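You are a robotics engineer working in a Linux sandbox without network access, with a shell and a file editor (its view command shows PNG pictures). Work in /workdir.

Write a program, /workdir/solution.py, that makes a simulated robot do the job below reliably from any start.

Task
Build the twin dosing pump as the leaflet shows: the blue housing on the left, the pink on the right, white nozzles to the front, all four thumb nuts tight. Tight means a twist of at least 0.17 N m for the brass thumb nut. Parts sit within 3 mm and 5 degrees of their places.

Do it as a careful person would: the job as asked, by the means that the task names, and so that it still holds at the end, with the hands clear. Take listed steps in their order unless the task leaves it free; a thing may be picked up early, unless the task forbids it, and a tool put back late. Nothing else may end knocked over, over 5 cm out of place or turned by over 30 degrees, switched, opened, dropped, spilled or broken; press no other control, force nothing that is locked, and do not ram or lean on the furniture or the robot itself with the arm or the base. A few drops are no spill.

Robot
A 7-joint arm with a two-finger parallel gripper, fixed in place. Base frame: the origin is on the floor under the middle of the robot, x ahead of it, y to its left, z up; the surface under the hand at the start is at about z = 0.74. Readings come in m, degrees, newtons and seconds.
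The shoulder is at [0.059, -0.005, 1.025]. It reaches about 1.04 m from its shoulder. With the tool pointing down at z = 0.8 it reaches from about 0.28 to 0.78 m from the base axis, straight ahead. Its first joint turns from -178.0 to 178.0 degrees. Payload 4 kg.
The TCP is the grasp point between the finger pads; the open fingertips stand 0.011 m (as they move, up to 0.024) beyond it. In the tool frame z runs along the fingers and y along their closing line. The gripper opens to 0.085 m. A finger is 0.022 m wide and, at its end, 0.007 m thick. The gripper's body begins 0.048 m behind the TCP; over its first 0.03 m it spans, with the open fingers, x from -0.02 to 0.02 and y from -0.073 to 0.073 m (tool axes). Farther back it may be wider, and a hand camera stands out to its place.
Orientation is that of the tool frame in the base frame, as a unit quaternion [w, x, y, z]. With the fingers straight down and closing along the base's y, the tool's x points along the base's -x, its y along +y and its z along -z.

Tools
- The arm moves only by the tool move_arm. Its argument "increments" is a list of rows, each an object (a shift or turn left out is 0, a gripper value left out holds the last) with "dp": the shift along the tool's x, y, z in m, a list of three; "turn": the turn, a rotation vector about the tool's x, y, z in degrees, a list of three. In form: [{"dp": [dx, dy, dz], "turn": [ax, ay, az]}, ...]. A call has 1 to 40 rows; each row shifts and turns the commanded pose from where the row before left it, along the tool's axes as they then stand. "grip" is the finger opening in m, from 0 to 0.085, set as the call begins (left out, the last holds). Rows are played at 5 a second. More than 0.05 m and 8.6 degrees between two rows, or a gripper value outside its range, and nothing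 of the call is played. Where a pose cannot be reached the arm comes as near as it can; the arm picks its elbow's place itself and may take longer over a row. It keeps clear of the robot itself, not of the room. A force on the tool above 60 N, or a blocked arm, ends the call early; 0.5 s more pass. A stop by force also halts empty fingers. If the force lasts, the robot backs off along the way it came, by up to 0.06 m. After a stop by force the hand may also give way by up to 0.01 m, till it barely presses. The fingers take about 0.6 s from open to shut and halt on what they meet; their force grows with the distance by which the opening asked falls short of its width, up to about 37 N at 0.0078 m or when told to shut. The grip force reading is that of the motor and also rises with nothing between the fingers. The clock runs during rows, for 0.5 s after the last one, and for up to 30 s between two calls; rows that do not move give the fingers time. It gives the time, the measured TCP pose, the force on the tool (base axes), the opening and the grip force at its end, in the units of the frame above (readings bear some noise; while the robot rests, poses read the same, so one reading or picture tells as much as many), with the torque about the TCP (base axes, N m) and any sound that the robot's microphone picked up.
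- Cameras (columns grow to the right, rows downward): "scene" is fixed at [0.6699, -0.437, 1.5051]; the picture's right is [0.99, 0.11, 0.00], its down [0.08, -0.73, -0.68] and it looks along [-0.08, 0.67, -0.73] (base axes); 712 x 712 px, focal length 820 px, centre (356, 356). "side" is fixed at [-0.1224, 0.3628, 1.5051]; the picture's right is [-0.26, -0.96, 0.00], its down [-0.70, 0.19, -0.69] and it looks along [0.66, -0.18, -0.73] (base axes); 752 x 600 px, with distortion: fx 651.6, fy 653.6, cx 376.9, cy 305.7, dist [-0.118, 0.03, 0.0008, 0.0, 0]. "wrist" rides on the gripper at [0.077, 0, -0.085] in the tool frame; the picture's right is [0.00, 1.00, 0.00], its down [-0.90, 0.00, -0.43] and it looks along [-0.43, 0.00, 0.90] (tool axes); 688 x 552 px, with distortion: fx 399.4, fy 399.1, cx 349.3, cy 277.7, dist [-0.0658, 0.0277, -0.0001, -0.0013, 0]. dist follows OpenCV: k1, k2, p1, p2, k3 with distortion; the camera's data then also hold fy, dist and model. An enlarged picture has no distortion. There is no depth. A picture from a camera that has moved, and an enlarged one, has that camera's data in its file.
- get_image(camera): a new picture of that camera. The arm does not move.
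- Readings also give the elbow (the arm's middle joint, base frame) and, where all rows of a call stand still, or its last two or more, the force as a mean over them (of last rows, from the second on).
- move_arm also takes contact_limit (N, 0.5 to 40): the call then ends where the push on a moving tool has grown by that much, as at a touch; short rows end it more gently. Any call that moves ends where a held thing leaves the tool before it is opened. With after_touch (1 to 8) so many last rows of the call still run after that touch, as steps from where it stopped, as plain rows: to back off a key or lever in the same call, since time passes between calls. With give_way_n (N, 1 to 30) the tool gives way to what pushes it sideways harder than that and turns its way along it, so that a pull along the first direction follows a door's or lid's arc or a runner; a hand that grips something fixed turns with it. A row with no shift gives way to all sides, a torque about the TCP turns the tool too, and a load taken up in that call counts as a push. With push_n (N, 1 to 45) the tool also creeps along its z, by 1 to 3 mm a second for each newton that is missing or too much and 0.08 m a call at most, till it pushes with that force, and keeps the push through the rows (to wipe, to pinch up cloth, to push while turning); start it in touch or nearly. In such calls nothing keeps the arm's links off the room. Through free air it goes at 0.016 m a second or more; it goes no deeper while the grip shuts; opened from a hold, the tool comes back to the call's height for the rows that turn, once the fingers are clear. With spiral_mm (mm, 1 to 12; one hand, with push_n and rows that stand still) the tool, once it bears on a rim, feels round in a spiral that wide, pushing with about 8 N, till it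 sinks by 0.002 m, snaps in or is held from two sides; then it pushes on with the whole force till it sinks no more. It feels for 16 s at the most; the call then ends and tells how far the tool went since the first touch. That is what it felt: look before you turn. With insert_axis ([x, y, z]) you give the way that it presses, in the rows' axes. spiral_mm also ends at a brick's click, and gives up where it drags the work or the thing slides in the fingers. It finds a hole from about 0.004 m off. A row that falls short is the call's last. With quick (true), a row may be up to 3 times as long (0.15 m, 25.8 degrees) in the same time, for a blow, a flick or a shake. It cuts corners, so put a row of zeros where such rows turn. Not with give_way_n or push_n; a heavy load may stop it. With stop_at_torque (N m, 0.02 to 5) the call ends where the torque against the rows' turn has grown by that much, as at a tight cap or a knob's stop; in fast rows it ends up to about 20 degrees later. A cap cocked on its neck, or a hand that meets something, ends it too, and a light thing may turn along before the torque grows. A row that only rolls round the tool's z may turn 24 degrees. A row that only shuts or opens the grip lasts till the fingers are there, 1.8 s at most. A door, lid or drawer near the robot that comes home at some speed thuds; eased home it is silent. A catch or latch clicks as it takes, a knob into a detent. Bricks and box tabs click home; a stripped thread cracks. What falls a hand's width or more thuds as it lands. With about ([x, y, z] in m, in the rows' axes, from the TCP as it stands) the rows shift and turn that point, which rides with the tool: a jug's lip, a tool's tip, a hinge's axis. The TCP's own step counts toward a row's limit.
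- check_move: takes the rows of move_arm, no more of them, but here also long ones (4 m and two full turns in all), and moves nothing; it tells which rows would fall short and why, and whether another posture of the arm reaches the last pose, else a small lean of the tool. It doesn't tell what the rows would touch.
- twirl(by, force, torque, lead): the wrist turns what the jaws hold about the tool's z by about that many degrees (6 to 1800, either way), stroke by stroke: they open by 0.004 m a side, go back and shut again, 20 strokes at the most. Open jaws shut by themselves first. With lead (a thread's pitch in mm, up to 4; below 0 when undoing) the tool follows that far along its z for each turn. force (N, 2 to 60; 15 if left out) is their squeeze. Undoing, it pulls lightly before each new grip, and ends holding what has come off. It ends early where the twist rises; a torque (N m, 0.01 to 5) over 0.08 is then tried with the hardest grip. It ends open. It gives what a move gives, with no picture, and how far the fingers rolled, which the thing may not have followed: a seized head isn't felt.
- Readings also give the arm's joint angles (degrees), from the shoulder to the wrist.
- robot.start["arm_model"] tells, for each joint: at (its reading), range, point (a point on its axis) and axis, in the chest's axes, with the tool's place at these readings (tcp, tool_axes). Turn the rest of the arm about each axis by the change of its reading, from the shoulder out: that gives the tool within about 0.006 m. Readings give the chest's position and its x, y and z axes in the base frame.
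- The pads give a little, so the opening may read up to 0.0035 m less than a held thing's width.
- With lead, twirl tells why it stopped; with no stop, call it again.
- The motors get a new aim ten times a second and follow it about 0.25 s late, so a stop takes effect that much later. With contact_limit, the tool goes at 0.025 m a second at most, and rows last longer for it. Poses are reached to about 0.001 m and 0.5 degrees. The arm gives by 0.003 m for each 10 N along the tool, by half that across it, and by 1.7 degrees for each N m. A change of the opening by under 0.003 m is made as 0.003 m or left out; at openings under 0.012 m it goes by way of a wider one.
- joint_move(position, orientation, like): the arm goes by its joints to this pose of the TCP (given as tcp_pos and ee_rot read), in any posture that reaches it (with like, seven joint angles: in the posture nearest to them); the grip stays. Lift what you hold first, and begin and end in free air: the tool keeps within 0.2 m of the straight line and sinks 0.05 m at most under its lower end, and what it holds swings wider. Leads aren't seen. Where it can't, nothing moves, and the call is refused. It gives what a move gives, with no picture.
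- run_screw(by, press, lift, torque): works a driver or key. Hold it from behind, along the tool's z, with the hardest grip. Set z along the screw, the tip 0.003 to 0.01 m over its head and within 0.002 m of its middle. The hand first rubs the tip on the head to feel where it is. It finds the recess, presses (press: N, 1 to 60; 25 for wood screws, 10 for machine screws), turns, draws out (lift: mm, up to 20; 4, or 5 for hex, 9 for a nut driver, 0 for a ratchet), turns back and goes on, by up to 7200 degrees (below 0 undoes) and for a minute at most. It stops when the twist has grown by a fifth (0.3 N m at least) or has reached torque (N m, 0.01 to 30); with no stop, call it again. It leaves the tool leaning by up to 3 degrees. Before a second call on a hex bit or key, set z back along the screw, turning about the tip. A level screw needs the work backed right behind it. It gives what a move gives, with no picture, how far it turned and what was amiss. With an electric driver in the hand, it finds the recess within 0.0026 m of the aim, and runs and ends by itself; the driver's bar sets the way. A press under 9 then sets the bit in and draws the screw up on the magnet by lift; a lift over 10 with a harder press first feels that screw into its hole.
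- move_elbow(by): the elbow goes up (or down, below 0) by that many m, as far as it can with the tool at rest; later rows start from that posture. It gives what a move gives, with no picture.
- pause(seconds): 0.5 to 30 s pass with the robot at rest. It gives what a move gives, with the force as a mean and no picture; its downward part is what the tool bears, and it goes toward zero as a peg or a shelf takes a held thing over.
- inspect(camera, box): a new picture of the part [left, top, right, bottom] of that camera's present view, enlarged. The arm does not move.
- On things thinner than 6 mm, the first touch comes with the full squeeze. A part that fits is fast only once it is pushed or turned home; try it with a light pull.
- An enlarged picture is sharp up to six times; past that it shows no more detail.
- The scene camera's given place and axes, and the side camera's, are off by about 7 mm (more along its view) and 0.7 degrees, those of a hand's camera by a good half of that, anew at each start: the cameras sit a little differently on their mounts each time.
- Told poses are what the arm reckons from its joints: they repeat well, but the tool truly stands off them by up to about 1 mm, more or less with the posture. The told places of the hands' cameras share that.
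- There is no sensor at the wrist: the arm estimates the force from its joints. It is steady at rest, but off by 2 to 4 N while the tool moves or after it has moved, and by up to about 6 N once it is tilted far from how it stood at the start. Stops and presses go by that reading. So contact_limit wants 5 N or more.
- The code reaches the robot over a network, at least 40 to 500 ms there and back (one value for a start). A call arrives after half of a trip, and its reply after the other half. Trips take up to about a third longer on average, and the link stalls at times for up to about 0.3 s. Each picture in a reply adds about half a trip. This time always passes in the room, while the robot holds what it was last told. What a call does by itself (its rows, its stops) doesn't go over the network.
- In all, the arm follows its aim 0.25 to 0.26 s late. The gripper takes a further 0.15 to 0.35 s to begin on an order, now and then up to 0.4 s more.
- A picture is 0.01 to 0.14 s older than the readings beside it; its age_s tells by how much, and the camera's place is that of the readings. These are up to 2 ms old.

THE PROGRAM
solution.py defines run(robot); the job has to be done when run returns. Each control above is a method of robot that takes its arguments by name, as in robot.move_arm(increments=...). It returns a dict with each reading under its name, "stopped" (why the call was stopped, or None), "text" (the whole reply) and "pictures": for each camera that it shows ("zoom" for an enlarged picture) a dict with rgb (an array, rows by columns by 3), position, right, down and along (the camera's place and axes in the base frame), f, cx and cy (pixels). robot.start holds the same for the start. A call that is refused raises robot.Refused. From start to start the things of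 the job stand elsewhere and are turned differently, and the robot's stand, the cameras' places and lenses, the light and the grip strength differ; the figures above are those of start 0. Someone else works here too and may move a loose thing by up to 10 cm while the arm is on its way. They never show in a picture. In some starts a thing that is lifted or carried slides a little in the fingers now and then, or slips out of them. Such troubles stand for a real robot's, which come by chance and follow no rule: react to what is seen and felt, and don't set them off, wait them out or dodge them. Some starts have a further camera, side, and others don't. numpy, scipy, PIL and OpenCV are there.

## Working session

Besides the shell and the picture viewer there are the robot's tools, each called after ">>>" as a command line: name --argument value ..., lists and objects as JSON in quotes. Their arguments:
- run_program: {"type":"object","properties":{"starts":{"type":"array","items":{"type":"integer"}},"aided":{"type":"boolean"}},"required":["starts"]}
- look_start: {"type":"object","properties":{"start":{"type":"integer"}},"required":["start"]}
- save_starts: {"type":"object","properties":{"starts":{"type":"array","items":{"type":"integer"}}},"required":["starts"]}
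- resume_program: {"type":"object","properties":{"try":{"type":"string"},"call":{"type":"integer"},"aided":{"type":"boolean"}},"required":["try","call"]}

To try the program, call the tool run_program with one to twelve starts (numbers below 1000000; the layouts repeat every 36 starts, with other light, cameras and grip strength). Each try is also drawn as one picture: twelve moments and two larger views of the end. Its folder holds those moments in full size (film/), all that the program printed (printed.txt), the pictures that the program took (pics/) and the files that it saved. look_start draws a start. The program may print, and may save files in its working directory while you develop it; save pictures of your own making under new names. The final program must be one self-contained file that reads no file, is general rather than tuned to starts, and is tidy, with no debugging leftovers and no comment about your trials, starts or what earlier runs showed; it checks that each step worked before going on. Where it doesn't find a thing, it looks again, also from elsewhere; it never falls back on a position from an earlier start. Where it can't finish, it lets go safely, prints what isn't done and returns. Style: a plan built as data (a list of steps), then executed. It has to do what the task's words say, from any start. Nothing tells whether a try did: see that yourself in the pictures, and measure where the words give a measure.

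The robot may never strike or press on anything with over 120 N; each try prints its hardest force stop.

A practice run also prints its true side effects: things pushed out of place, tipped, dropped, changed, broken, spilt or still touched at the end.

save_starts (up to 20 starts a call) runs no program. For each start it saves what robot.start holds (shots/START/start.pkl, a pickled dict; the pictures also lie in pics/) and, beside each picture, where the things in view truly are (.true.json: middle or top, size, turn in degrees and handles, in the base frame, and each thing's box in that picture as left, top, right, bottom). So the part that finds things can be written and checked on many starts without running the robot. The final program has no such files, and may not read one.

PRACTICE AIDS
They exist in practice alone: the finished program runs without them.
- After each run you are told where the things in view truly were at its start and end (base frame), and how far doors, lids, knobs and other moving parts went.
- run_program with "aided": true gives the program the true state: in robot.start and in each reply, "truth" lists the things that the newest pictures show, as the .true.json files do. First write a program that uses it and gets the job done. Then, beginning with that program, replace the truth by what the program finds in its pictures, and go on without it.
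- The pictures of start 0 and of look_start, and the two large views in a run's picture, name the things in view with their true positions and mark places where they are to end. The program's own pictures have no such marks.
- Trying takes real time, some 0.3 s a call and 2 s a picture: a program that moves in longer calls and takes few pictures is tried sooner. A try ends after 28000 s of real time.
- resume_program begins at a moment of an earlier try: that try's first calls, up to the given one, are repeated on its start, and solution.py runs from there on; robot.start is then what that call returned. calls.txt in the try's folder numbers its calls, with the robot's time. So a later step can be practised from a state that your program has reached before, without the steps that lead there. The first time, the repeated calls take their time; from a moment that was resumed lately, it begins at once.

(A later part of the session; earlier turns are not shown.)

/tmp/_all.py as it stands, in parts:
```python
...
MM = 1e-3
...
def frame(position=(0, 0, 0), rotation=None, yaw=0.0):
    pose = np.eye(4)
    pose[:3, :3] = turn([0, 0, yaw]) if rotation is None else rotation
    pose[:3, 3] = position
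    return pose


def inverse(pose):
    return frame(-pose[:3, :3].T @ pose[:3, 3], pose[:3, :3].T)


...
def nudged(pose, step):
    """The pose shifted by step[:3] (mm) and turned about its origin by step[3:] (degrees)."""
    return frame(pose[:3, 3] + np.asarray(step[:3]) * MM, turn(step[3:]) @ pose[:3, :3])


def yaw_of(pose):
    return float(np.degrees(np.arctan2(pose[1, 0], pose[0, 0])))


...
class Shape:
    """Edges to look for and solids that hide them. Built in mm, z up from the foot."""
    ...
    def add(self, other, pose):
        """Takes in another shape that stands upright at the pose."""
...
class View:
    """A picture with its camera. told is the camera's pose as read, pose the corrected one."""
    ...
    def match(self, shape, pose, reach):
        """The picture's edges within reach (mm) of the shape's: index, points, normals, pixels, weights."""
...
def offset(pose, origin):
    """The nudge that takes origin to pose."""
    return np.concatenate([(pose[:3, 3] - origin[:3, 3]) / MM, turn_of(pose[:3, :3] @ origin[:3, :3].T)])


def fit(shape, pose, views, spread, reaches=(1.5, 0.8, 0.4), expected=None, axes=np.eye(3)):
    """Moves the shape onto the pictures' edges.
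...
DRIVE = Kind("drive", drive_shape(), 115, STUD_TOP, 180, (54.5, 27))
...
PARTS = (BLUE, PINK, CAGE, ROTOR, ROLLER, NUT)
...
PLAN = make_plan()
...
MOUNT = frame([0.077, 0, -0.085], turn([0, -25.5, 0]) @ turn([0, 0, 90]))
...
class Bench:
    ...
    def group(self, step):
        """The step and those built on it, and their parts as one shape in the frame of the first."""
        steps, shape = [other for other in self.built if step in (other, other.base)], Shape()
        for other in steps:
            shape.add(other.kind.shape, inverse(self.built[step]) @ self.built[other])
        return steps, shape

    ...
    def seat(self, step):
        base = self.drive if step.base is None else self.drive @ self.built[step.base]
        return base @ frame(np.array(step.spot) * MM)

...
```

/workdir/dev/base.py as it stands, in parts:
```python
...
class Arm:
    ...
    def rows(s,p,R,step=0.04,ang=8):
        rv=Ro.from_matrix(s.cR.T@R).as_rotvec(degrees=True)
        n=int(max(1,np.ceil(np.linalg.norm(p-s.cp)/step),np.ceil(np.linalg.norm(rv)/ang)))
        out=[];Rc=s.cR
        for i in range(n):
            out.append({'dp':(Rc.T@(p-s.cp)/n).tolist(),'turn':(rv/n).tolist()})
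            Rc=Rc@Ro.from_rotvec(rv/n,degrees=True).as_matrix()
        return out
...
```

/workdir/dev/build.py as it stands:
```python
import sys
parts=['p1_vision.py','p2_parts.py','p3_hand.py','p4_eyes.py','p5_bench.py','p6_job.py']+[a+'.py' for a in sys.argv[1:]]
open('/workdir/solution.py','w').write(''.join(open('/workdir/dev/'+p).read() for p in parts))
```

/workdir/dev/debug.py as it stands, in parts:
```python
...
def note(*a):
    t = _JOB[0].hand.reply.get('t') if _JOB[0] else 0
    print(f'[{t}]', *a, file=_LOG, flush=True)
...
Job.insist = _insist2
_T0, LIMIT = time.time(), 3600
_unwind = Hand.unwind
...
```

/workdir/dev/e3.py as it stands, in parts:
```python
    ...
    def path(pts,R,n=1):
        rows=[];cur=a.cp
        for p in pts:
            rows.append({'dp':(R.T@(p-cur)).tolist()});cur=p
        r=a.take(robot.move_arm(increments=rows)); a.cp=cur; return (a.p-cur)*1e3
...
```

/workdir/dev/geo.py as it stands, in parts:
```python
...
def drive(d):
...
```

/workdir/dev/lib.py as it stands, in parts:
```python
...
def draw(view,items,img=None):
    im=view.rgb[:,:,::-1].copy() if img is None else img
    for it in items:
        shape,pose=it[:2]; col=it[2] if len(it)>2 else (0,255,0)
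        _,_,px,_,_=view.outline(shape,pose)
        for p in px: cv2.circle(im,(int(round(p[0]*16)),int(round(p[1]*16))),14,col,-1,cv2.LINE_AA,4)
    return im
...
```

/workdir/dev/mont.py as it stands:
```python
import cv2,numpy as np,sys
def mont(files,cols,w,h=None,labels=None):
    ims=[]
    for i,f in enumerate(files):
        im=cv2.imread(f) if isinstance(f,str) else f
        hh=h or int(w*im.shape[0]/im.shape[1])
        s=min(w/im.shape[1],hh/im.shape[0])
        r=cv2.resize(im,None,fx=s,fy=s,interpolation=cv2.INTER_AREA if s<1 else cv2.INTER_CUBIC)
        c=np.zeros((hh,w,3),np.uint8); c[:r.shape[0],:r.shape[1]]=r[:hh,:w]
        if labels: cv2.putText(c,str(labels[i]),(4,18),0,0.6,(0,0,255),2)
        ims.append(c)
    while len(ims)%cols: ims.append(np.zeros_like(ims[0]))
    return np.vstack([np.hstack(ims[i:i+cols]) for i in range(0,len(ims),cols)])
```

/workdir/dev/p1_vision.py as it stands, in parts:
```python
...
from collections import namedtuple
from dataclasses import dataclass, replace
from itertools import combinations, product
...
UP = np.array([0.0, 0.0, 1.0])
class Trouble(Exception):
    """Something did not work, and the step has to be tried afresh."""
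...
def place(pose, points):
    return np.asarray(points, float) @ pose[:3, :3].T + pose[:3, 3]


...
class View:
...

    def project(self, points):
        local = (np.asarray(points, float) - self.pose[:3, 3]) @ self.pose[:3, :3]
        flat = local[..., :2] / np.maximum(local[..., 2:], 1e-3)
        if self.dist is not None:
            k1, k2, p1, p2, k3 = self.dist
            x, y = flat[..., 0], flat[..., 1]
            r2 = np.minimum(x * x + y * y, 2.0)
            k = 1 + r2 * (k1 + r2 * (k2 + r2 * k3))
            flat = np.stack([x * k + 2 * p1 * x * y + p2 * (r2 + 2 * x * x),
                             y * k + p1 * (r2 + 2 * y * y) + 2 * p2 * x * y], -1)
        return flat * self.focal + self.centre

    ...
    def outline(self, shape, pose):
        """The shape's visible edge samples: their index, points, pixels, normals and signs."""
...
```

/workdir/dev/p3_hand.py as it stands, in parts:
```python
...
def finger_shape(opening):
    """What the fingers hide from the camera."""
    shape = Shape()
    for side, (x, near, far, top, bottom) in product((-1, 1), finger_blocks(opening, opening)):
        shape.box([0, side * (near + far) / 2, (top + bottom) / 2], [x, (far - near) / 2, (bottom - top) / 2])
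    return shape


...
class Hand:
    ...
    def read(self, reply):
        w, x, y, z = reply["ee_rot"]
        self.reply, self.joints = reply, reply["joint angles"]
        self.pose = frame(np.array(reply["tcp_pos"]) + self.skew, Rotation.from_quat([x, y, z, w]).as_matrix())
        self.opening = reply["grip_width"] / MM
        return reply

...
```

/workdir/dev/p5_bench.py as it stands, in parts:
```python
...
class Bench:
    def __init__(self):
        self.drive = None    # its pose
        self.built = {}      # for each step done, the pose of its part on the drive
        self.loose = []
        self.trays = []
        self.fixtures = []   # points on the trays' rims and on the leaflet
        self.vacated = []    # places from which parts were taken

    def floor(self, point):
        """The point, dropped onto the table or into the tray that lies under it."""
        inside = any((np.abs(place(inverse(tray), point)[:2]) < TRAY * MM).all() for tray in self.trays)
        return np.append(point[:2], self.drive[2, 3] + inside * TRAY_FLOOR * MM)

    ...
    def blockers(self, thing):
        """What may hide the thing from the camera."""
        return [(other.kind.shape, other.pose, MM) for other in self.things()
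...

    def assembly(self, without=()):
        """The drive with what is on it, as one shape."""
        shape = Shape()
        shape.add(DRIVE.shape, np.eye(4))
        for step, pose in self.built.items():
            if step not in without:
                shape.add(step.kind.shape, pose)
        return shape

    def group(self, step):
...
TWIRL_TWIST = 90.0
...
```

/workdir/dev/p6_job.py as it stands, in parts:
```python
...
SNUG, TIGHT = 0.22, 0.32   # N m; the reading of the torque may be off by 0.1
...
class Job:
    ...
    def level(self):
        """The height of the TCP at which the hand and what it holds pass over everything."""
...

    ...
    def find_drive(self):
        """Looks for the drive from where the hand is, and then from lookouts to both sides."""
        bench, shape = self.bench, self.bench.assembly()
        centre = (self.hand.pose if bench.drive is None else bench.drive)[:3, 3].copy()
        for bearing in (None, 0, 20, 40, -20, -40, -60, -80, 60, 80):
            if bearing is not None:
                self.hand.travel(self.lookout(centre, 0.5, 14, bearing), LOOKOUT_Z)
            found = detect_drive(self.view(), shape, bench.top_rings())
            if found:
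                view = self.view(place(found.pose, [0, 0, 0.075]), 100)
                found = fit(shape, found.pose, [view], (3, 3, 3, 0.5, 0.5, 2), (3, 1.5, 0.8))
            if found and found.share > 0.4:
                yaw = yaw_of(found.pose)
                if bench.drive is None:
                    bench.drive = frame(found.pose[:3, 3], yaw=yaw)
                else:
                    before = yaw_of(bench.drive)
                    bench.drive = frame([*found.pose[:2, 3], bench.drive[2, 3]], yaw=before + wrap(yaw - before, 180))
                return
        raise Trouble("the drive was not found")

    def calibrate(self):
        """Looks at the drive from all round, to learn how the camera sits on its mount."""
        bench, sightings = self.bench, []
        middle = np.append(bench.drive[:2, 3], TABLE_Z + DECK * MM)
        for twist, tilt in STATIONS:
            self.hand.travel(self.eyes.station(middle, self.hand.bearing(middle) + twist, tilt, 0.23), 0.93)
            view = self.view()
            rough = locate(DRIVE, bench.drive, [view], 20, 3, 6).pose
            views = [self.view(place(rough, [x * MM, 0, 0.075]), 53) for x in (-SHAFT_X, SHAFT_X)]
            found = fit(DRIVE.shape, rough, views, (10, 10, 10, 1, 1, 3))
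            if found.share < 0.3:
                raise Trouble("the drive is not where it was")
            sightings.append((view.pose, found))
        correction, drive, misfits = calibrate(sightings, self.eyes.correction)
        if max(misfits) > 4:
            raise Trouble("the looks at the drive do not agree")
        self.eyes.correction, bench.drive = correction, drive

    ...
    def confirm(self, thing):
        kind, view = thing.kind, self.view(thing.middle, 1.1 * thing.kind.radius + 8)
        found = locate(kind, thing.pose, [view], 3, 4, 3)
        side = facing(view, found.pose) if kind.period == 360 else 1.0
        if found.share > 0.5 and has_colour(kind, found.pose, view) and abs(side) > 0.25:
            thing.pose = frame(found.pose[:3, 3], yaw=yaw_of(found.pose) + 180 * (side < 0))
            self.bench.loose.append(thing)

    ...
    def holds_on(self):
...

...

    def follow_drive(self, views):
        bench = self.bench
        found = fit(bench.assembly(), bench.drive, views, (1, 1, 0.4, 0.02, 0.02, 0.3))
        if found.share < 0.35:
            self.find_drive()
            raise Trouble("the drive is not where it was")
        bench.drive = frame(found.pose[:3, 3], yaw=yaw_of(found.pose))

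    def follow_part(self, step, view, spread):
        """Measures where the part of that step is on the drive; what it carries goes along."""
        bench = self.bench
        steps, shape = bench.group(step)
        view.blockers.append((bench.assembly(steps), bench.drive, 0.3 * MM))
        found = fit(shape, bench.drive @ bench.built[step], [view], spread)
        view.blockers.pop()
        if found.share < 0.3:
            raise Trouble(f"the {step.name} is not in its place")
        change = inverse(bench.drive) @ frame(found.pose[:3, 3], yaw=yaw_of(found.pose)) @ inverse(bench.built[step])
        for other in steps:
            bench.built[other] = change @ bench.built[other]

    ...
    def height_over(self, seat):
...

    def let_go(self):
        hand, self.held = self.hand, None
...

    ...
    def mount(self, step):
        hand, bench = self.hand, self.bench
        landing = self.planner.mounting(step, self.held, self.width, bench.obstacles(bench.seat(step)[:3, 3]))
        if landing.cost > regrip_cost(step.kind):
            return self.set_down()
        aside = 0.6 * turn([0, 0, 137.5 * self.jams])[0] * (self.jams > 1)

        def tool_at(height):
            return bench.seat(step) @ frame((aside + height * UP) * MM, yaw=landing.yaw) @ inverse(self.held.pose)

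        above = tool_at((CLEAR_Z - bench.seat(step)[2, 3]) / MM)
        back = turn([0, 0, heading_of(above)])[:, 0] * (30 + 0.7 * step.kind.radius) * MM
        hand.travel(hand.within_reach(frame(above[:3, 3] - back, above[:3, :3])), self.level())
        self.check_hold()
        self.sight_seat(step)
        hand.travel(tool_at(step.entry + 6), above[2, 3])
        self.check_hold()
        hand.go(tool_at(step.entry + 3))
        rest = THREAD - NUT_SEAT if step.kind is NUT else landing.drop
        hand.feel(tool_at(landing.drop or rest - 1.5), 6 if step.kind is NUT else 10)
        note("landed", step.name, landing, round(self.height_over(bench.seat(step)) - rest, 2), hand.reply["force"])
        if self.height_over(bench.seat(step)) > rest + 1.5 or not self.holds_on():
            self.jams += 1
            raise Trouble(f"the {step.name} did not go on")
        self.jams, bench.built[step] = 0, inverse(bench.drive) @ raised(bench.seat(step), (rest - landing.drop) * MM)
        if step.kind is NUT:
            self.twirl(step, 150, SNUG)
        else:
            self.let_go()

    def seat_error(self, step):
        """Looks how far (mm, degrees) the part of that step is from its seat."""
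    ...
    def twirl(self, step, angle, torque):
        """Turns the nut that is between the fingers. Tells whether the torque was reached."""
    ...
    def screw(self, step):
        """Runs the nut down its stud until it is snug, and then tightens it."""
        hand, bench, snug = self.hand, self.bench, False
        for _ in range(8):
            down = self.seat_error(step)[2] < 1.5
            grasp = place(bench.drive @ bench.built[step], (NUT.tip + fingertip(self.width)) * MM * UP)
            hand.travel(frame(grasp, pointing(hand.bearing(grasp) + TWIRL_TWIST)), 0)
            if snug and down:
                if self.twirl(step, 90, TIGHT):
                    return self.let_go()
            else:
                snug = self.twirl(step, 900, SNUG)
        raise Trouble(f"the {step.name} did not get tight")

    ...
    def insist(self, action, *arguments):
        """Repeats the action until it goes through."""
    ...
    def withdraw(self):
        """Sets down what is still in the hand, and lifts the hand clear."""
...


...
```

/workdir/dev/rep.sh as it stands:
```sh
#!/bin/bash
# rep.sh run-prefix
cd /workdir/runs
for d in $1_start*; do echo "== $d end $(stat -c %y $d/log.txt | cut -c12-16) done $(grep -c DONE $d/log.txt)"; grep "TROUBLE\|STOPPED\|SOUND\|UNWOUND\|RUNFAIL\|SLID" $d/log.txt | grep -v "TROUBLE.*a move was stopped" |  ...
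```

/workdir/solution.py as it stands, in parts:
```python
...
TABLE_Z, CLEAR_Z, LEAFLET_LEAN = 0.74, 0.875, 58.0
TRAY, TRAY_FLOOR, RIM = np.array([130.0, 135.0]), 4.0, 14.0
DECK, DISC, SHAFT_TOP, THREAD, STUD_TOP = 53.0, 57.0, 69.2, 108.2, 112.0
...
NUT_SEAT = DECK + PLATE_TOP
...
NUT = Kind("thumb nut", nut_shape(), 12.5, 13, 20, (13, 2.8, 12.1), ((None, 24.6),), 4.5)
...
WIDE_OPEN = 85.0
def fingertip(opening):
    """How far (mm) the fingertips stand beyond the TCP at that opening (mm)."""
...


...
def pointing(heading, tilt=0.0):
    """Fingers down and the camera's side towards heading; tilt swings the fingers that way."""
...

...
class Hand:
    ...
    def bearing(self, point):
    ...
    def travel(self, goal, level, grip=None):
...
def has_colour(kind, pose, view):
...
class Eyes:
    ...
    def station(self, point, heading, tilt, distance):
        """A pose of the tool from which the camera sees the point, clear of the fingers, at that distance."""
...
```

```bash
cd /workdir/runs/021_start26; sed -n '395,412p' calls.txt | cut -c1-150; ls pics | sed -n '300,312p'; ls pics | wc -l; cat pics/$(ls pics | grep json | sed -n 150p); cat /workdir/dev/lib.py; du -sh /workdir/runs; df -h /workdir | tail -1
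```

```text
395 487.8 s check_move
396 487.9 s check_move
397 490.1 s move_arm
398 490.2 s inspect
399 491.3 s move_arm
400 493.1 s move_arm
401 494.3 s move_arm
402 495.1 s move_arm
403 496.6 s move_arm
404 496.7 s inspect
405 500.2 s move_arm
406 500.3 s inspect
407 500.4 s get_image
408 500.6 s inspect
409 502.5 s move_arm
410 502.6 s inspect
411 503.7 s move_arm
412 505.9 s move_arm
365_zoom.png
372_zoom.json
372_zoom.png
376_wrist.json
376_wrist.png
377_zoom.json
377_zoom.png
378_zoom.json
378_zoom.png
381_zoom.json
381_zoom.png
387_zoom.json
387_zoom.png
544
{"position": [0.5042, 0.3848, 0.949], "right": [0.9823, 0.1878, -0.0011], "down": [0.1694, -0.8835, 0.4366], "along": [0.081, -0.429, -0.8997], "f": 2161.3, "cx": 350.1, "cy": -85.8, "age_s": 0.025}"""dev: load the parts as one namespace"""
import sys,pickle,json,time
sys.path.insert(0,'/workdir/dev')
import os
_src=''.join(open('/workdir/dev/'+f).read() for f in ('p1_vision.py','p2_parts.py','p3_hand.py','p4_eyes.py','p5_bench.py','p6_job.py') if os.path.exists('/workdir/dev/'+f))
open('/tmp/_all.py','w').write(_src)
exec(compile(_src,'/tmp/_all.py','exec'))
from mont import mont
np.set_printoptions(precision=2,suppress=True,linewidth=170)
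def draw(view,items,img=None):
    im=view.rgb[:,:,::-1].copy() if img is None else img
    for it in items:
        shape,pose=it[:2]; col=it[2] if len(it)>2 else (0,255,0)
        _,_,px,_,_=view.outline(shape,pose)
        for p in px: cv2.circle(im,(int(round(p[0]*16)),int(round(p[1]*16))),14,col,-1,cv2.LINE_AA,4)
    return im
def boxes(view,shape,pose,im,col=(0,255,255)):
    for bp,half in shape.boxes:
        c=np.array(list(product((-1,1),repeat=3)))*half
        P=place(pose@bp,c)
        for i,j in combinations(range(8),2):
            if bin(i^j).count('1')==1:
                L=P[i]+np.linspace(0,1,8)[:,None]*(P[j]-P[i])
                if (((L-view.pose[:3,3])@view.pose[:3,2])<0.02).any(): continue
                cv2.polylines(im,[np.clip(view.project(L)*16,-1e6,1e6).astype(np.int32)],False,col,1,cv2.LINE_AA,4)
    return im
def truth_pose(t):
    P=frame([t['centre'][0],t['centre'][1],t['foot_top_z'][0]],yaw=t['yaw'])
    if 'housing' in t['name']: P=P@frame([0,.0045,0])
    return P
2.9G	/workdir/runs
/dev/vda        252G  4.5G   77G   6% /
```

```bash
cd /workdir/dev; cat > runlib.py <<'E'
from lib import *
import re,glob
def pic(d,n,corr):
    f=glob.glob(f'{d}/pics/{n:03d}_*.json')[0]
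    p=json.load(open(f)); p['rgb']=cv2.imread(f[:-4]+'png')[:,:,::-1]
    v=View(p,corr); v.tool=v.told@inverse(MOUNT); return v
def calls(d):
    return [(int(l.split()[0]),float(l.split()[1]),l.split()[3]) for l in open(d+'/calls.txt') if l[0].isdigit()]
def nums(s): return np.array(s.split(),float)
def correction(d):
    l=[l for l in open(d+'/log.txt') if re.match(r'\[[\d.]+\] calibrate \[',l)][-1]
    return nudged(np.eye(4),nums(re.search(r'calibrate \[(.*?)\]',l).group(1)))
def fitline(l):
    m=re.match(r'\[([\d.]+)\]\s+fit(\d+) (\w+) (.*?) \[(.*?)\] ([\d.]+)/(\d+) \[(.*?)\] (\S+)',l)
    if m: return dict(t=float(m[1]),n=int(m[2]),who=m[3],name=m[4],d=nums(m[5]),share=float(m[6]),pose=frame(nums(m[8])*MM,yaw=float(m[9])))
E
cat > t_seat.py <<'E'
from runlib import *
ims=[]
for d in sys.argv[1:]:
    d='/workdir/runs/'+d; corr=correction(d); C=calls(d); b=Bench(); held=None; rows=[]
    for l in open(d+'/log.txt'):
        f=fitline(l)
        m=re.match(r'\[[\d.]+\] find_front \[(.*?)\] (\S+)',l)
        if m: b.drive=frame(nums(m[1])*MM,yaw=float(m[2])); z0=b.drive[2,3]
        m=re.match(r'\[[\d.]+\] do (.*) DONE',l)
        if m:
            s=next(s for s in PLAN if s.name==m[1]); b.built[s]=inverse(b.drive)@b.seat(s)
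        if f and f['who']=='locate_held': held=f
        if f and f['who']=='follow_drive' and b.drive is not None and held:
            i=next(i for i,c in enumerate(C) if c[2]=='get_image' and c[1]>=f['t']-0.05)
            kind=next(k for k in PARTS if k.name==held['name'])
            views=[pic(d,C[i][0],corr),pic(d,C[i+1][0],corr)]
            parts=Shape()
            for s,p in b.built.items(): parts.add(s.kind.shape,p)
            for v in views:
                v.blockers=[(finger_shape(kind.grips[0][1]+4),v.tool,1.2*MM),(kind.bulk,held['pose'],1.5*MM),(parts,b.drive,0.5*MM)]
            e=b.drive.copy(); e[2,3]=z0
            r=fit(DRIVE.shape,e,views,(1,1,.4,.02,.02,.5),(3,1.5,.8,.4))
            q=fit(DRIVE.shape,r.pose,views[1:],(1,1,.1,.02,.02,.2),(.8,.4))
            rows.append(f"{f['n']:3d} {kind.name[:6]:6} old {f['share']:.2f} {offset(f['pose'],e)[[0,1,2,5]]} new {r.share:.2f}/{r.count} {offset(r.pose,e)[[0,1,2,5]]} zoom {q.share:.2f}/{q.count} {offset(q.pose,r.pose)[[0,1,5]]}")
            cv2.imwrite(f'/tmp/s_{d[-2:]}_{f["n"]}.jpg',draw(views[1],[(DRIVE.shape,r.pose)]))
            b.drive=frame(r.pose[:3,3],yaw=yaw_of(r.pose))
    print(d); print('\n'.join(rows))
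E
python3 t_seat.py 021_start26 021_start4
```

```text
Traceback (most recent call last):
  File "/workdir/dev/t_seat.py", line 16, in <module>
    views=[pic(d,C[i][0],corr),pic(d,C[i+1][0],corr)]
           ~~~^^^^^^^^^^^^^^^^
  File "/workdir/dev/runlib.py", line 4, in pic
    f=glob.glob(f'{d}/pics/{n:03d}_*.json')[0]
      ~~~~~~~~~~~~~~~~~~~~~~~~~~~~~~~~~~~~~^^^
IndexError: list index out of range
```

```bash
cd /workdir/runs/021_start26; head -12 calls.txt | cut -c1-100; ls pics | grep json | head -8; ls pics | grep json | tail -3; grep -c "inspect\|get_image" calls.txt; awk 'NR>380 && NR<420' calls.txt | grep "inspect\|get_image"; ls pics | grep json | awk -F_ '$1>380 && $1<420'
```

```text
1 0.1 s get_image
2 0.5 s inspect
3 5.6 s move_arm
4 5.6 s get_image
5 5.8 s inspect
6 6.0 s inspect
7 8.1 s move_arm
8 8.1 s get_image
9 8.3 s inspect
10 8.5 s inspect
11 11.8 s move_arm
12 11.8 s get_image
000_scene.json
000_side.json
000_wrist.json
001_wrist.json
002_zoom.json
005_wrist.json
006_zoom.json
007_zoom.json
734_zoom.json
736_zoom.json
744_zoom.json
269
387 482.6 s inspect
392 486.4 s get_image
393 487.4 s inspect
398 490.2 s inspect
404 496.7 s inspect
406 500.3 s inspect
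407 500.4 s get_image
408 500.6 s inspect
410 502.6 s inspect
417 511.0 s inspect
381_zoom.json
387_zoom.json
389_zoom.json
390_wrist.json
391_zoom.json
393_zoom.json
401_zoom.json
404_wrist.json
405_zoom.json
409_zoom.json
415_zoom.json
417_zoom.json
418_wrist.json
419_zoom.json
```

```bash
cd /workdir/dev; python3 - <<'E'
s=open('runlib.py').read()
s=s.replace("""    f=glob.glob(f'{d}/pics/{n:03d}_*.json')[0]
""","""    k=[c[0] for c in calls(d) if c[2] in('inspect','get_image')].index(n)
    f=sorted(glob.glob(f'{d}/pics/*.json'),key=lambda f:int(os.path.basename(f).split('_')[0])); f=[x for x in f if '/000_' not in x][k]
""")
open('runlib.py','w').write(s)
E
python3 t_seat.py 021_start26 021_start4
```

```text
/workdir/runs/021_start26
 51 rotor  old 0.71 [-1.49  0.44 -0.38 -0.2 ] new 0.77/379 [-1.49  0.41 -0.41 -0.12] zoom 0.80/148 [-0.    0.03 -0.02]
 58 rotor  old 0.93 [ 0.    0.13 -0.58  0.02] new 0.93/256 [-0.    0.1  -0.52  0.06] zoom 0.97/128 [0.02 0.04 0.  ]
 65 roller old 0.59 [ 0.3   0.03 -0.08 -0.34] new 0.70/266 [-0.11 -0.05 -0.24 -0.31] zoom 0.78/90 [ 0.02 -0.02  0.01]
 73 roller old 0.60 [ 0.41  0.18 -0.58 -0.03] new 0.80/235 [-0.01  0.12 -0.22  0.11] zoom 0.87/89 [0.02 0.   0.  ]
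 82 roller old 0.58 [ 1.02  0.16 -0.38  0.06] new 0.70/216 [ 0.44  0.   -0.12  0.08] zoom 0.69/89 [0.03 0.   0.  ]
 92 roller old 0.67 [ 0.78 -1.44 -0.08  1.48] new 0.74/187 [ 0.18  0.02  0.   -0.11] zoom 0.80/87 [ 0.03  0.02 -0.  ]
 96 roller old 0.65 [ 0.2  -0.26  0.02  0.4 ] new 0.83/184 [-0.15 -0.19  0.11 -0.03] zoom 0.85/86 [ 0.02 -0.01  0.  ]
105 roller old 0.67 [-0.15  0.13 -0.18  0.13] new 0.75/239 [-0.35 -0.09 -0.32  0.06] zoom 0.78/88 [ 0.04 -0.05 -0.09]
109 roller old 0.65 [ 0.1  -0.09 -0.08  0.07] new 0.79/240 [-0.08 -0.28 -0.31  0.02] zoom 0.79/89 [ 0.04 -0.07 -0.11]
117 roller old 0.66 [ 0.38  0.39 -0.08  0.05] new 0.81/245 [ 0.05  0.14 -0.23 -0.01] zoom 0.85/89 [ 0.04 -0.04 -0.03]
126 roller old 0.64 [ 0.23  0.65 -0.28  0.46] new 0.67/178 [-0.09  0.26  0.18  0.12] zoom 0.71/89 [0.02 0.04 0.  ]
134 roller old 0.62 [ 0.32  0.09 -0.18  0.04] new 0.80/206 [ 0.1  -0.09 -0.16 -0.1 ] zoom 0.76/84 [0.03 0.01 0.01]
142 roller old 0.67 [ 0.22  0.28 -0.68  0.24] new 0.73/177 [ 0.03  0.06 -0.83  0.14] zoom 0.85/68 [ 0.05 -0.07  0.06]
150 roller old 0.70 [ 0.69 -1.58 -0.18 -1.6 ] new 0.86/174 [ 0.21 -0.11 -0.23 -0.1 ] zoom 0.83/87 [ 0.02 -0.   -0.01]
158 blue h old 0.25 [ 0.38 -1.17 -1.78 -1.8 ] new 0.67/164 [ 0.12  0.59 -0.4   0.04] zoom 0.83/64 [ 0.    0.01 -0.01]
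161 blue h old 0.62 [ 0.26  0.14 -0.58  0.07] new 0.73/163 [-0.24  0.1  -0.47 -0.03] zoom 0.84/63 [ 0.    0.01 -0.01]
168 blue h old 0.47 [ 0.2  -0.76 -0.58 -0.01] new 0.63/67 [-0.03 -0.69 -0.14 -0.08] zoom 0.94/18 [ 0. -0.  0.]
180 thumb  old 0.60 [-0.27  0.14 -0.68  0.18] new 0.66/96 [-0.61  0.01 -0.31  0.03] zoom 0.62/24 [ 0.01 -0.04 -0.  ]
200 thumb  old 0.31 [ 0.64  0.63 -0.38  0.04] new 0.78/72 [ 0.2   0.31 -0.07  0.02] zoom 0.96/24 [-0.01  0.   -0.  ]
203 thumb  old 0.42 [0.44 0.72 0.42 0.43] new 0.81/72 [-0.35 -0.11 -0.06  0.03] zoom 0.92/24 [ 0.   -0.01 -0.  ]
206 thumb  old 0.47 [1.09 0.82 0.62 0.39] new 0.72/72 [ 0.25 -0.07 -0.03 -0.01] zoom 0.92/24 [-0.    0.01  0.  ]
209 thumb  old 0.45 [0.63 0.99 0.62 0.41] new 0.75/72 [-0.26  0.07 -0.08  0.  ] zoom 0.92/24 [-0.    0.01  0.  ]
212 thumb  old 0.45 [1.09 0.92 0.42 0.5 ] new 0.73/96 [ 0.13  0.13 -0.03  0.02] zoom 0.92/24 [ 0.01 -0.01  0.  ]
215 thumb  old 0.44 [1.16 0.8  0.32 0.48] new 0.68/96 [ 0.13  0.06 -0.08  0.  ] zoom 0.92/24 [ 0.02 -0.01  0.  ]
218 thumb  old 0.45 [0.73 0.64 0.32 0.48] new 0.68/96 [-0.29 -0.04 -0.01  0.01] zoom 0.92/24 [ 0.   -0.01 -0.  ]
221 thumb  old 0.45 [1.12 0.68 0.32 0.47] new 0.68/96 [ 0.05 -0.07  0.02  0.01] zoom 0.92/24 [ 0.01 -0.01 -0.  ]
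/workdir/runs/021_start4
 53 rotor  old 0.81 [-0.23  0.26  0.04  0.  ] new 0.81/420 [-0.24  0.28  0.06  0.02] zoom 0.89/148 [ 0.    0.02 -0.  ]
 60 rotor  old 0.84 [ 0.01 -0.22  0.24 -0.02] new 0.84/304 [-0.01 -0.19  0.27 -0.03] zoom 0.89/152 [ 0.01 -0.    0.01]
 67 roller old 0.63 [ 0.22  0.27 -0.06  0.11] new 0.75/263 [ 0.22  0.2  -0.17 -0.01] zoom 0.85/89 [ 0.  0. -0.]
 75 roller old 0.67 [ 0.   -0.53  0.24  0.12] new 0.81/250 [ 0.14 -0.53  0.05 -0.02] zoom 0.85/89 [0.01 0.02 0.01]
 83 roller old 0.68 [-1.04  0.9   0.54  0.94] new 0.79/188 [-0.21  0.51 -0.06  0.01] zoom 0.87/94 [-0.01  0.    0.01]
 91 roller old 0.66 [-0.13 -0.41  0.74  0.13] new 0.67/215 [-0.04 -0.17 -0.05 -0.  ] zoom 0.78/64 [ 0.09 -0.01 -0.08]
 99 roller old 0.60 [-0.29  0.15  0.14  0.13] new 0.62/224 [-0.2  -0.06 -1.09  0.05] zoom 0.63/111 [-0.   -0.01 -0.02]
107 roller old 0.57 [ 0.11  0.01 -0.16  0.29] new 0.82/234 [ 0.34  0.23 -0.21  0.02] zoom 0.89/85 [-0.01  0.01 -0.01]
115 roller old 0.68 [-0.43 -0.31 -0.06  0.27] new 0.82/193 [-0.22 -0.25  0.05 -0.05] zoom 0.93/88 [ 0.    0.01 -0.  ]
124 roller old 0.68 [-0.21 -0.26  0.24  0.31] new 0.66/184 [ 0.01 -0.18 -0.17 -0.01] zoom 0.86/49 [ 0.07 -0.08  0.1 ]
132 roller old 0.69 [-0.12  0.42  0.34  0.32] new 0.76/191 [-0.02  0.42  0.04 -0.  ] zoom 0.80/89 [-0.04  0.01  0.01]
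140 roller old 0.62 [ 0.1  -0.2  -0.56 -0.08] new 0.72/245 [ 0.18 -0.03 -0.31  0.03] zoom 0.74/99 [-0.   -0.01 -0.01]
148 blue h old 0.80 [-0.18 -0.08  0.34 -0.01] new 0.76/78 [-0.11 -0.15  0.01 -0.04] zoom 0.89/19 [0.04 0.02 0.01]
155 blue h old 0.76 [ 0.03 -0.23 -0.46 -0.07] new 0.52/105 [ 0.03 -0.18 -0.13  0.03] zoom 0.71/24 [ 0.19 -0.04  0.13]
166 thumb  old 0.75 [-0.41  0.15  0.34  0.1 ] new 0.65/48 [-0.13 -0.12 -0.03 -0.05] zoom 0.75/24 [0.01 0.   0.  ]
182 thumb  old 0.45 [ 0.42 -0.14 -0.06  0.05] new 0.64/72 [0.3  0.14 0.17 0.1 ] zoom 0.62/24 [ 0.01 -0.01  0.  ]
204 thumb  old 0.62 [-0.17 -0.68 -0.96 -0.04] new 0.52/48 [-0.25 -0.15 -0.   -0.01] zoom 0.75/24 [-0.01  0.01  0.  ]
```

```bash
cd /workdir/dev; python3 t_seat.py $(cd ../runs; ls -d 020_* 021_start2[0138] 021_start31) > /tmp/seat.txt; grep -c new /tmp/seat.txt; python3 - <<'E'
import re
cur=None
for l in open('/tmp/seat.txt'):
    if l.startswith('/'): cur=l.strip()[-11:]; continue
    m=re.search(r'new ([\d.]+)/(\d+) \[(.*?)\] zoom ([\d.]+)/(\d+)',l)
    if not m: continue
    d=[abs(float(x)) for x in m[3].split()]
    if float(m[1])<0.52 or float(m[4])<0.55 or max(d[:2])>1.0 and 'rotor' not in l or d[3]>0.4 or int(m[5])<18: print(cur,re.sub(' +',' ',l.strip()))
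E
```

```text
0Traceback (most recent call last):
  File "/workdir/dev/t_seat.py", line 16, in <module>
    views=[pic(d,C[i][0],corr),pic(d,C[i+1][0],corr)]
                               ~~~^^^^^^^^^^^^^^^^^^
  File "/workdir/dev/runlib.py", line 4, in pic
    k=[c[0] for c in calls(d) if c[2] in('inspect','get_image')].index(n)
ValueError: 102 is not in list
```

```bash
cd /workdir/dev; python3 t_seat.py $(cd ../runs; ls -d 021_start2[0138] 021_start31) > /tmp/seat.txt; grep -c new /tmp/seat.txt; python3 - <<'E'
import re
cur=None
for l in open('/tmp/seat.txt'):
    if l.startswith('/'): cur=l.strip()[-11:]; continue
    m=re.search(r'new ([\d.]+)/(\d+) \[(.*?)\] zoom ([\d.]+)/(\d+)',l)
    if not m: continue
    d=[abs(float(x)) for x in m[3].split()]
    if float(m[1])<0.56 or float(m[4])<0.55 or max(d[:2])>1.0 and 'rotor' not in l or d[3]>0.4 or int(m[5])<18: print(cur,re.sub(' +',' ',l.strip()))
E
```

```text
66
021_start20 99 roller old 0.58 [ 0.17 -0.14 0.59 -0.08] new 0.38/281 [ 0.31 -0.11 0.67 -0.02] zoom 0.40/101 [ 0.01 0.03 -0.02]
021_start20 183 thumb old 0.67 [-0.06 0.12 0.49 0.09] new 0.53/72 [-0.34 -0.2 -0.04 -0.12] zoom 0.71/24 [-0. -0.02 -0. ]
021_start23 82 roller old 0.50 [-0.18 -0.23 -0.14 -0.2 ] new 0.54/255 [-0.08 0.1 -0.41 0.01] zoom 0.48/108 [ 0.05 0.06 -0.05]
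021_start23 160 thumb old 0.63 [-0.29 -0.32 -1.04 -0.19] new 0.53/72 [-0.14 -0.35 -0.14 -0.42] zoom 0.54/24 [-0. 0.03 0. ]
021_start23 206 thumb old 0.44 [-0.05 0.03 -0.14 0.23] new 0.65/96 [-0.15 0.04 -0.07 0.46] zoom 0.96/24 [-0.02 -0.02 -0. ]
```

```bash
cd /workdir/dev; python3 -c "
from mont import mont
import cv2
cv2.imwrite('m1.png',mont(['/tmp/s_20_99.jpg','/tmp/s_23_82.jpg','/tmp/s_23_160.jpg','/tmp/s_26_206.jpg'],2,640))"
```

```text
(no output)
```

View /workdir/dev/m1.png

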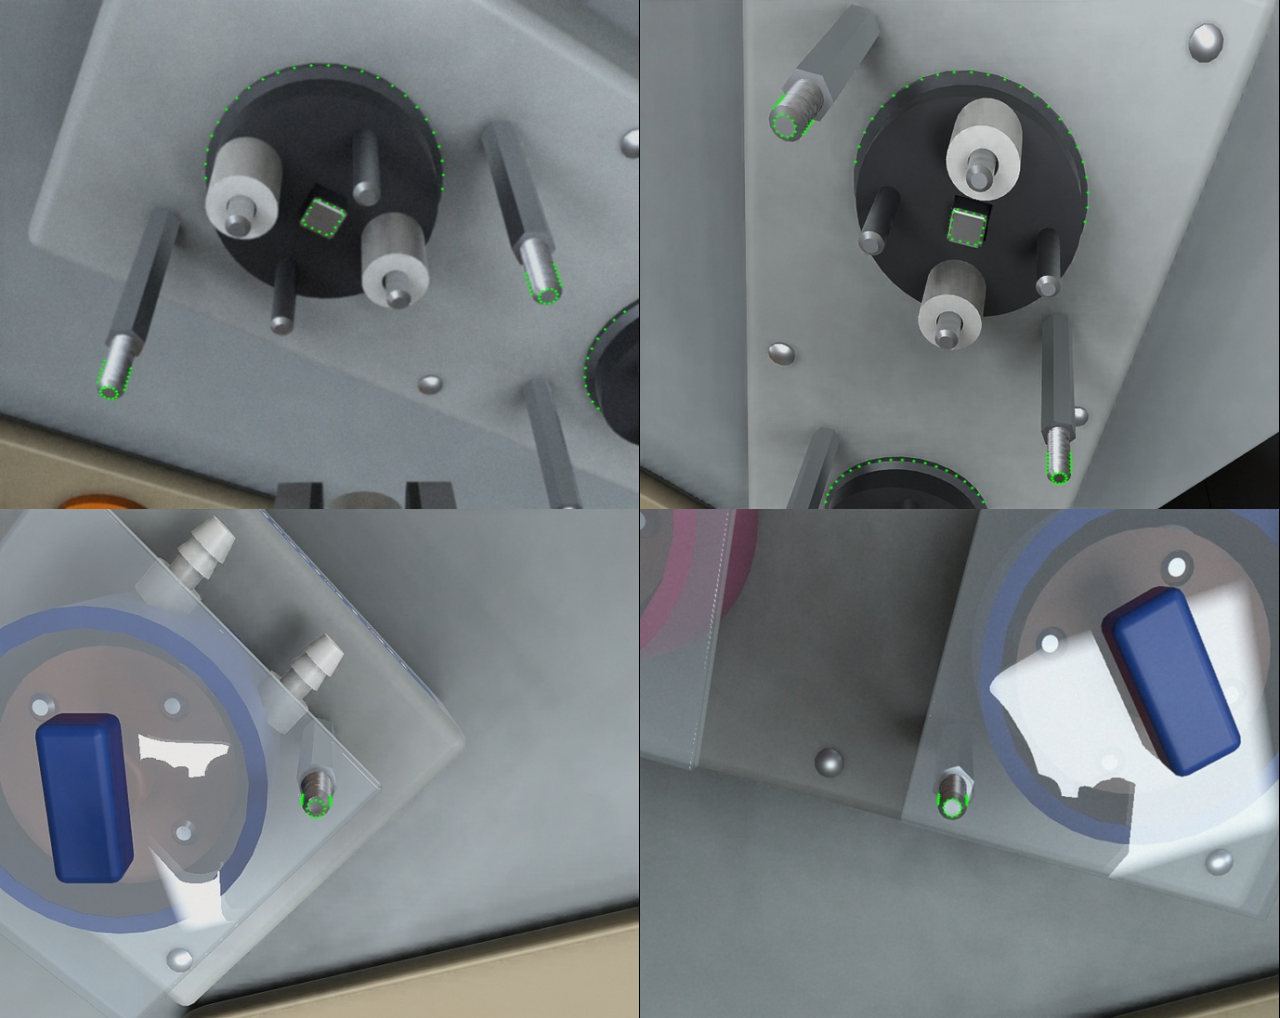

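```bash
cd /workdir/dev; python3 - <<'E'
s=open('p6_job.py').read()
s=s.replace('''        found = fit(bench.assembly(), bench.drive, views, (1, 1, 0.4, 0.02, 0.02, 0.3))
        if found.share < 0.35:
            self.find_drive()
            raise Trouble("the drive is not where it was")
        bench.drive = frame(found.pose[:3, 3], yaw=yaw_of(found.pose))
''','''        expected, spread = frame([*bench.drive[:2, 3], bench.table], bench.drive[:3, :3]), (1, 1, 0.4, 0.02, 0.02, 0.5)
        parts = (bench.parts(), expected, 0.5 * MM)
        found = fit(DRIVE.shape, expected, [view.behind(parts) for view in views], spread, (3, 1.5, 0.8, 0.4))
        if found.share < 0.5 and fit(bench.assembly(), found.pose, views, spread).share < 0.35:
            self.find_drive()
            raise Trouble("the drive is not where it was")
        bench.drive = frame(found.pose[:3, 3], yaw=yaw_of(found.pose))
''')
s=s.replace('''    def follow_drive(self, views):
''','''    def follow_drive(self, views):
        """Measures where the drive is. The parts on it have some play, so they count only as proof."""
''')
s=s.replace('''        view.blockers.append((bench.assembly(steps), bench.drive, 0.3 * MM))
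        found = fit(shape, bench.drive @ bench.built[step], [view], spread)
        view.blockers.pop()
''','''        view = view.behind((bench.assembly(steps), bench.drive, 0.3 * MM))
        found = fit(shape, bench.drive @ bench.built[step], [view], spread)
''')
s=s.replace("self.eyes.correction, bench.drive = correction, drive","self.eyes.correction, bench.drive, bench.table = correction, drive, drive[2, 3]")
s=s.replace("frame([*found.pose[:2, 3], bench.drive[2, 3]], yaw=before","frame([*found.pose[:2, 3], bench.table], yaw=before")
s=s.replace('''        if found.share > 0.5 and has_colour(kind, found.pose, view) and abs(side) > 0.25:
''','''        whole = found.count > 0.85 * len(view.bare().outline(kind.shape, found.pose)[0])
        if found.share > 0.55 and whole and has_colour(kind, found.pose, view) and abs(side) > 0.25:
''')
s=s.replace('''        if self.height_over(bench.seat(step)) > rest + 1.5 or not self.holds_on():
''','''        if self.height_over(bench.seat(step)) > rest + min(3, (step.entry - rest) / 2) or not self.holds_on():
''')
s=s.replace('''        hand, bench, snug = self.hand, self.bench, False
        for _ in range(8):
            down = self.seat_error(step)[2] < 1.5
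            grasp = place(bench.drive @ bench.built[step], (NUT.tip + fingertip(self.width)) * MM * UP)
            hand.travel(frame(grasp, pointing(hand.bearing(grasp) + TWIRL_TWIST)), 0)
            if snug and down:
                if self.twirl(step, 90, TIGHT):
                    return self.let_go()
            else:
                snug = self.twirl(step, 900, SNUG)
''','''        hand, bench, snug, slipped = self.hand, self.bench, False, False

        def tool_at(height):
            grasp = place(bench.drive @ bench.built[step], (NUT.tip + fingertip(self.width) + height) * MM * UP)
            return frame(grasp, pointing(hand.bearing(grasp) + TWIRL_TWIST))

        if np.linalg.norm(offset(hand.pose, tool_at(0))[:3]) > 8:
            hand.travel(tool_at(20), self.level(), self.width + 10)
        for _ in range(8):
            down = self.seat_error(step)[2] < (THREAD - NUT_SEAT) / 2
            hand.travel(tool_at(0), 0)
            if not (snug and down):
                snug = self.twirl(step, 900, SNUG)
            elif self.twirl(step, 90, TIGHT) or slipped:
                return self.let_go()
            else:
                snug, slipped = False, True
''')
open('p6_job.py','w').write(s)
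s=open('p5_bench.py').read()
s=s.replace('''        self.drive = None    # its pose
''','''        self.table = TABLE_Z
        self.drive = None    # its pose
''')
s=s.replace("self.drive[2, 3] + inside * TRAY_FLOOR * MM","self.table + inside * TRAY_FLOOR * MM")
s=s.replace('''    def assembly(self, without=()):
        """The drive with what is on it, as one shape."""
        shape = Shape()
        shape.add(DRIVE.shape, np.eye(4))
        for step, pose in self.built.items():
            if step not in without:
                shape.add(step.kind.shape, pose)
        return shape
''','''    def parts(self, without=()):
        """What is on the drive, as one shape."""
        shape = Shape()
        for step, pose in self.built.items():
            if step not in without:
                shape.add(step.kind.shape, pose)
        return shape

    def assembly(self, without=()):
        shape = self.parts(without)
        shape.add(DRIVE.shape, np.eye(4))
        return shape
''')
open('p5_bench.py','w').write(s)
s=open('p1_vision.py').read()
s=s.replace('''    def project(self, points):
''','''    def behind(self, *blockers):
        """The same view, with more things in the way."""
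        view = copy(self)
        view.blockers = self.blockers + list(blockers)
        return view

    def bare(self):
        view = copy(self)
        view.blockers = []
        return view

    def project(self, points):
''',1)
s=s.replace("from dataclasses","from copy import copy\nfrom dataclasses")
open('p1_vision.py','w').write(s)
s=open('debug.py').read()
s=s.replace("time.time(), 3600","time.time(), 12000")
open('debug.py','w').write(s)
E
cat > x_fast.py <<'E'

# ---- dev: no run-down, go on after a lost part, look at drops
def _screw(self, step): self.let_go()
Job.screw = _screw
TRIES = 4
_recover = Job.recover
def _recover2(self):
    had = self.held; at = place(self.hand.pose, had.position) if had else None
    _recover(self)
    if had and self.held is None:
        _DROPS.append(1); n = len(_DROPS)
        note('DROP', had.kind.name, at * 1e3, 'rel drive', place(inverse(self.bench.drive), at) * 1e3)
        spot = np.append(at[:2], 0.76)
        self.hand.travel(self.eyes.station(spot, self.hand.bearing(spot), 0, 0.33), 0.95, WIDE_OPEN)
        cv2.imwrite(f'drop{n}.jpg', self.view().rgb[:, :, ::-1])
        cv2.imwrite(f'dropz{n}.jpg', self.view(spot, 70).rgb[:, :, ::-1])
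Job.recover, _DROPS = _recover2, []
def _find(self, step):
    if step.kind in _GONE and not any(t.kind is step.kind for t in self.bench.loose): raise Trouble('gone')
    try: return _find0(self, step)
    except Trouble: _GONE.add(step.kind); raise
_find0, Job.find, _GONE = Job.find, _find, set()
def run(robot):
    job = Job(robot)
    job.insist(job.get_bearings); job.insist(job.survey)
    for step in PLAN:
        if step.base and step.base not in job.bench.built: continue
        if step.kind is NUT and not any(s.kind.period == 360 and s.spot[0] * step.spot[0] > 0 for s in job.bench.built): continue
        try: job.insist(job.do, step)
        except Trouble as e:
            print('skipped', step.name, e)
            if job.held: break
    job.withdraw()
E
sed -i 's/SLID/DROP/' rep.sh; python3 build.py debug x_fast; python3 -c "
import ast;ast.parse(open('/workdir/solution.py').read())"; python3 -c "from lib import *"
```

```text
(no output)
```

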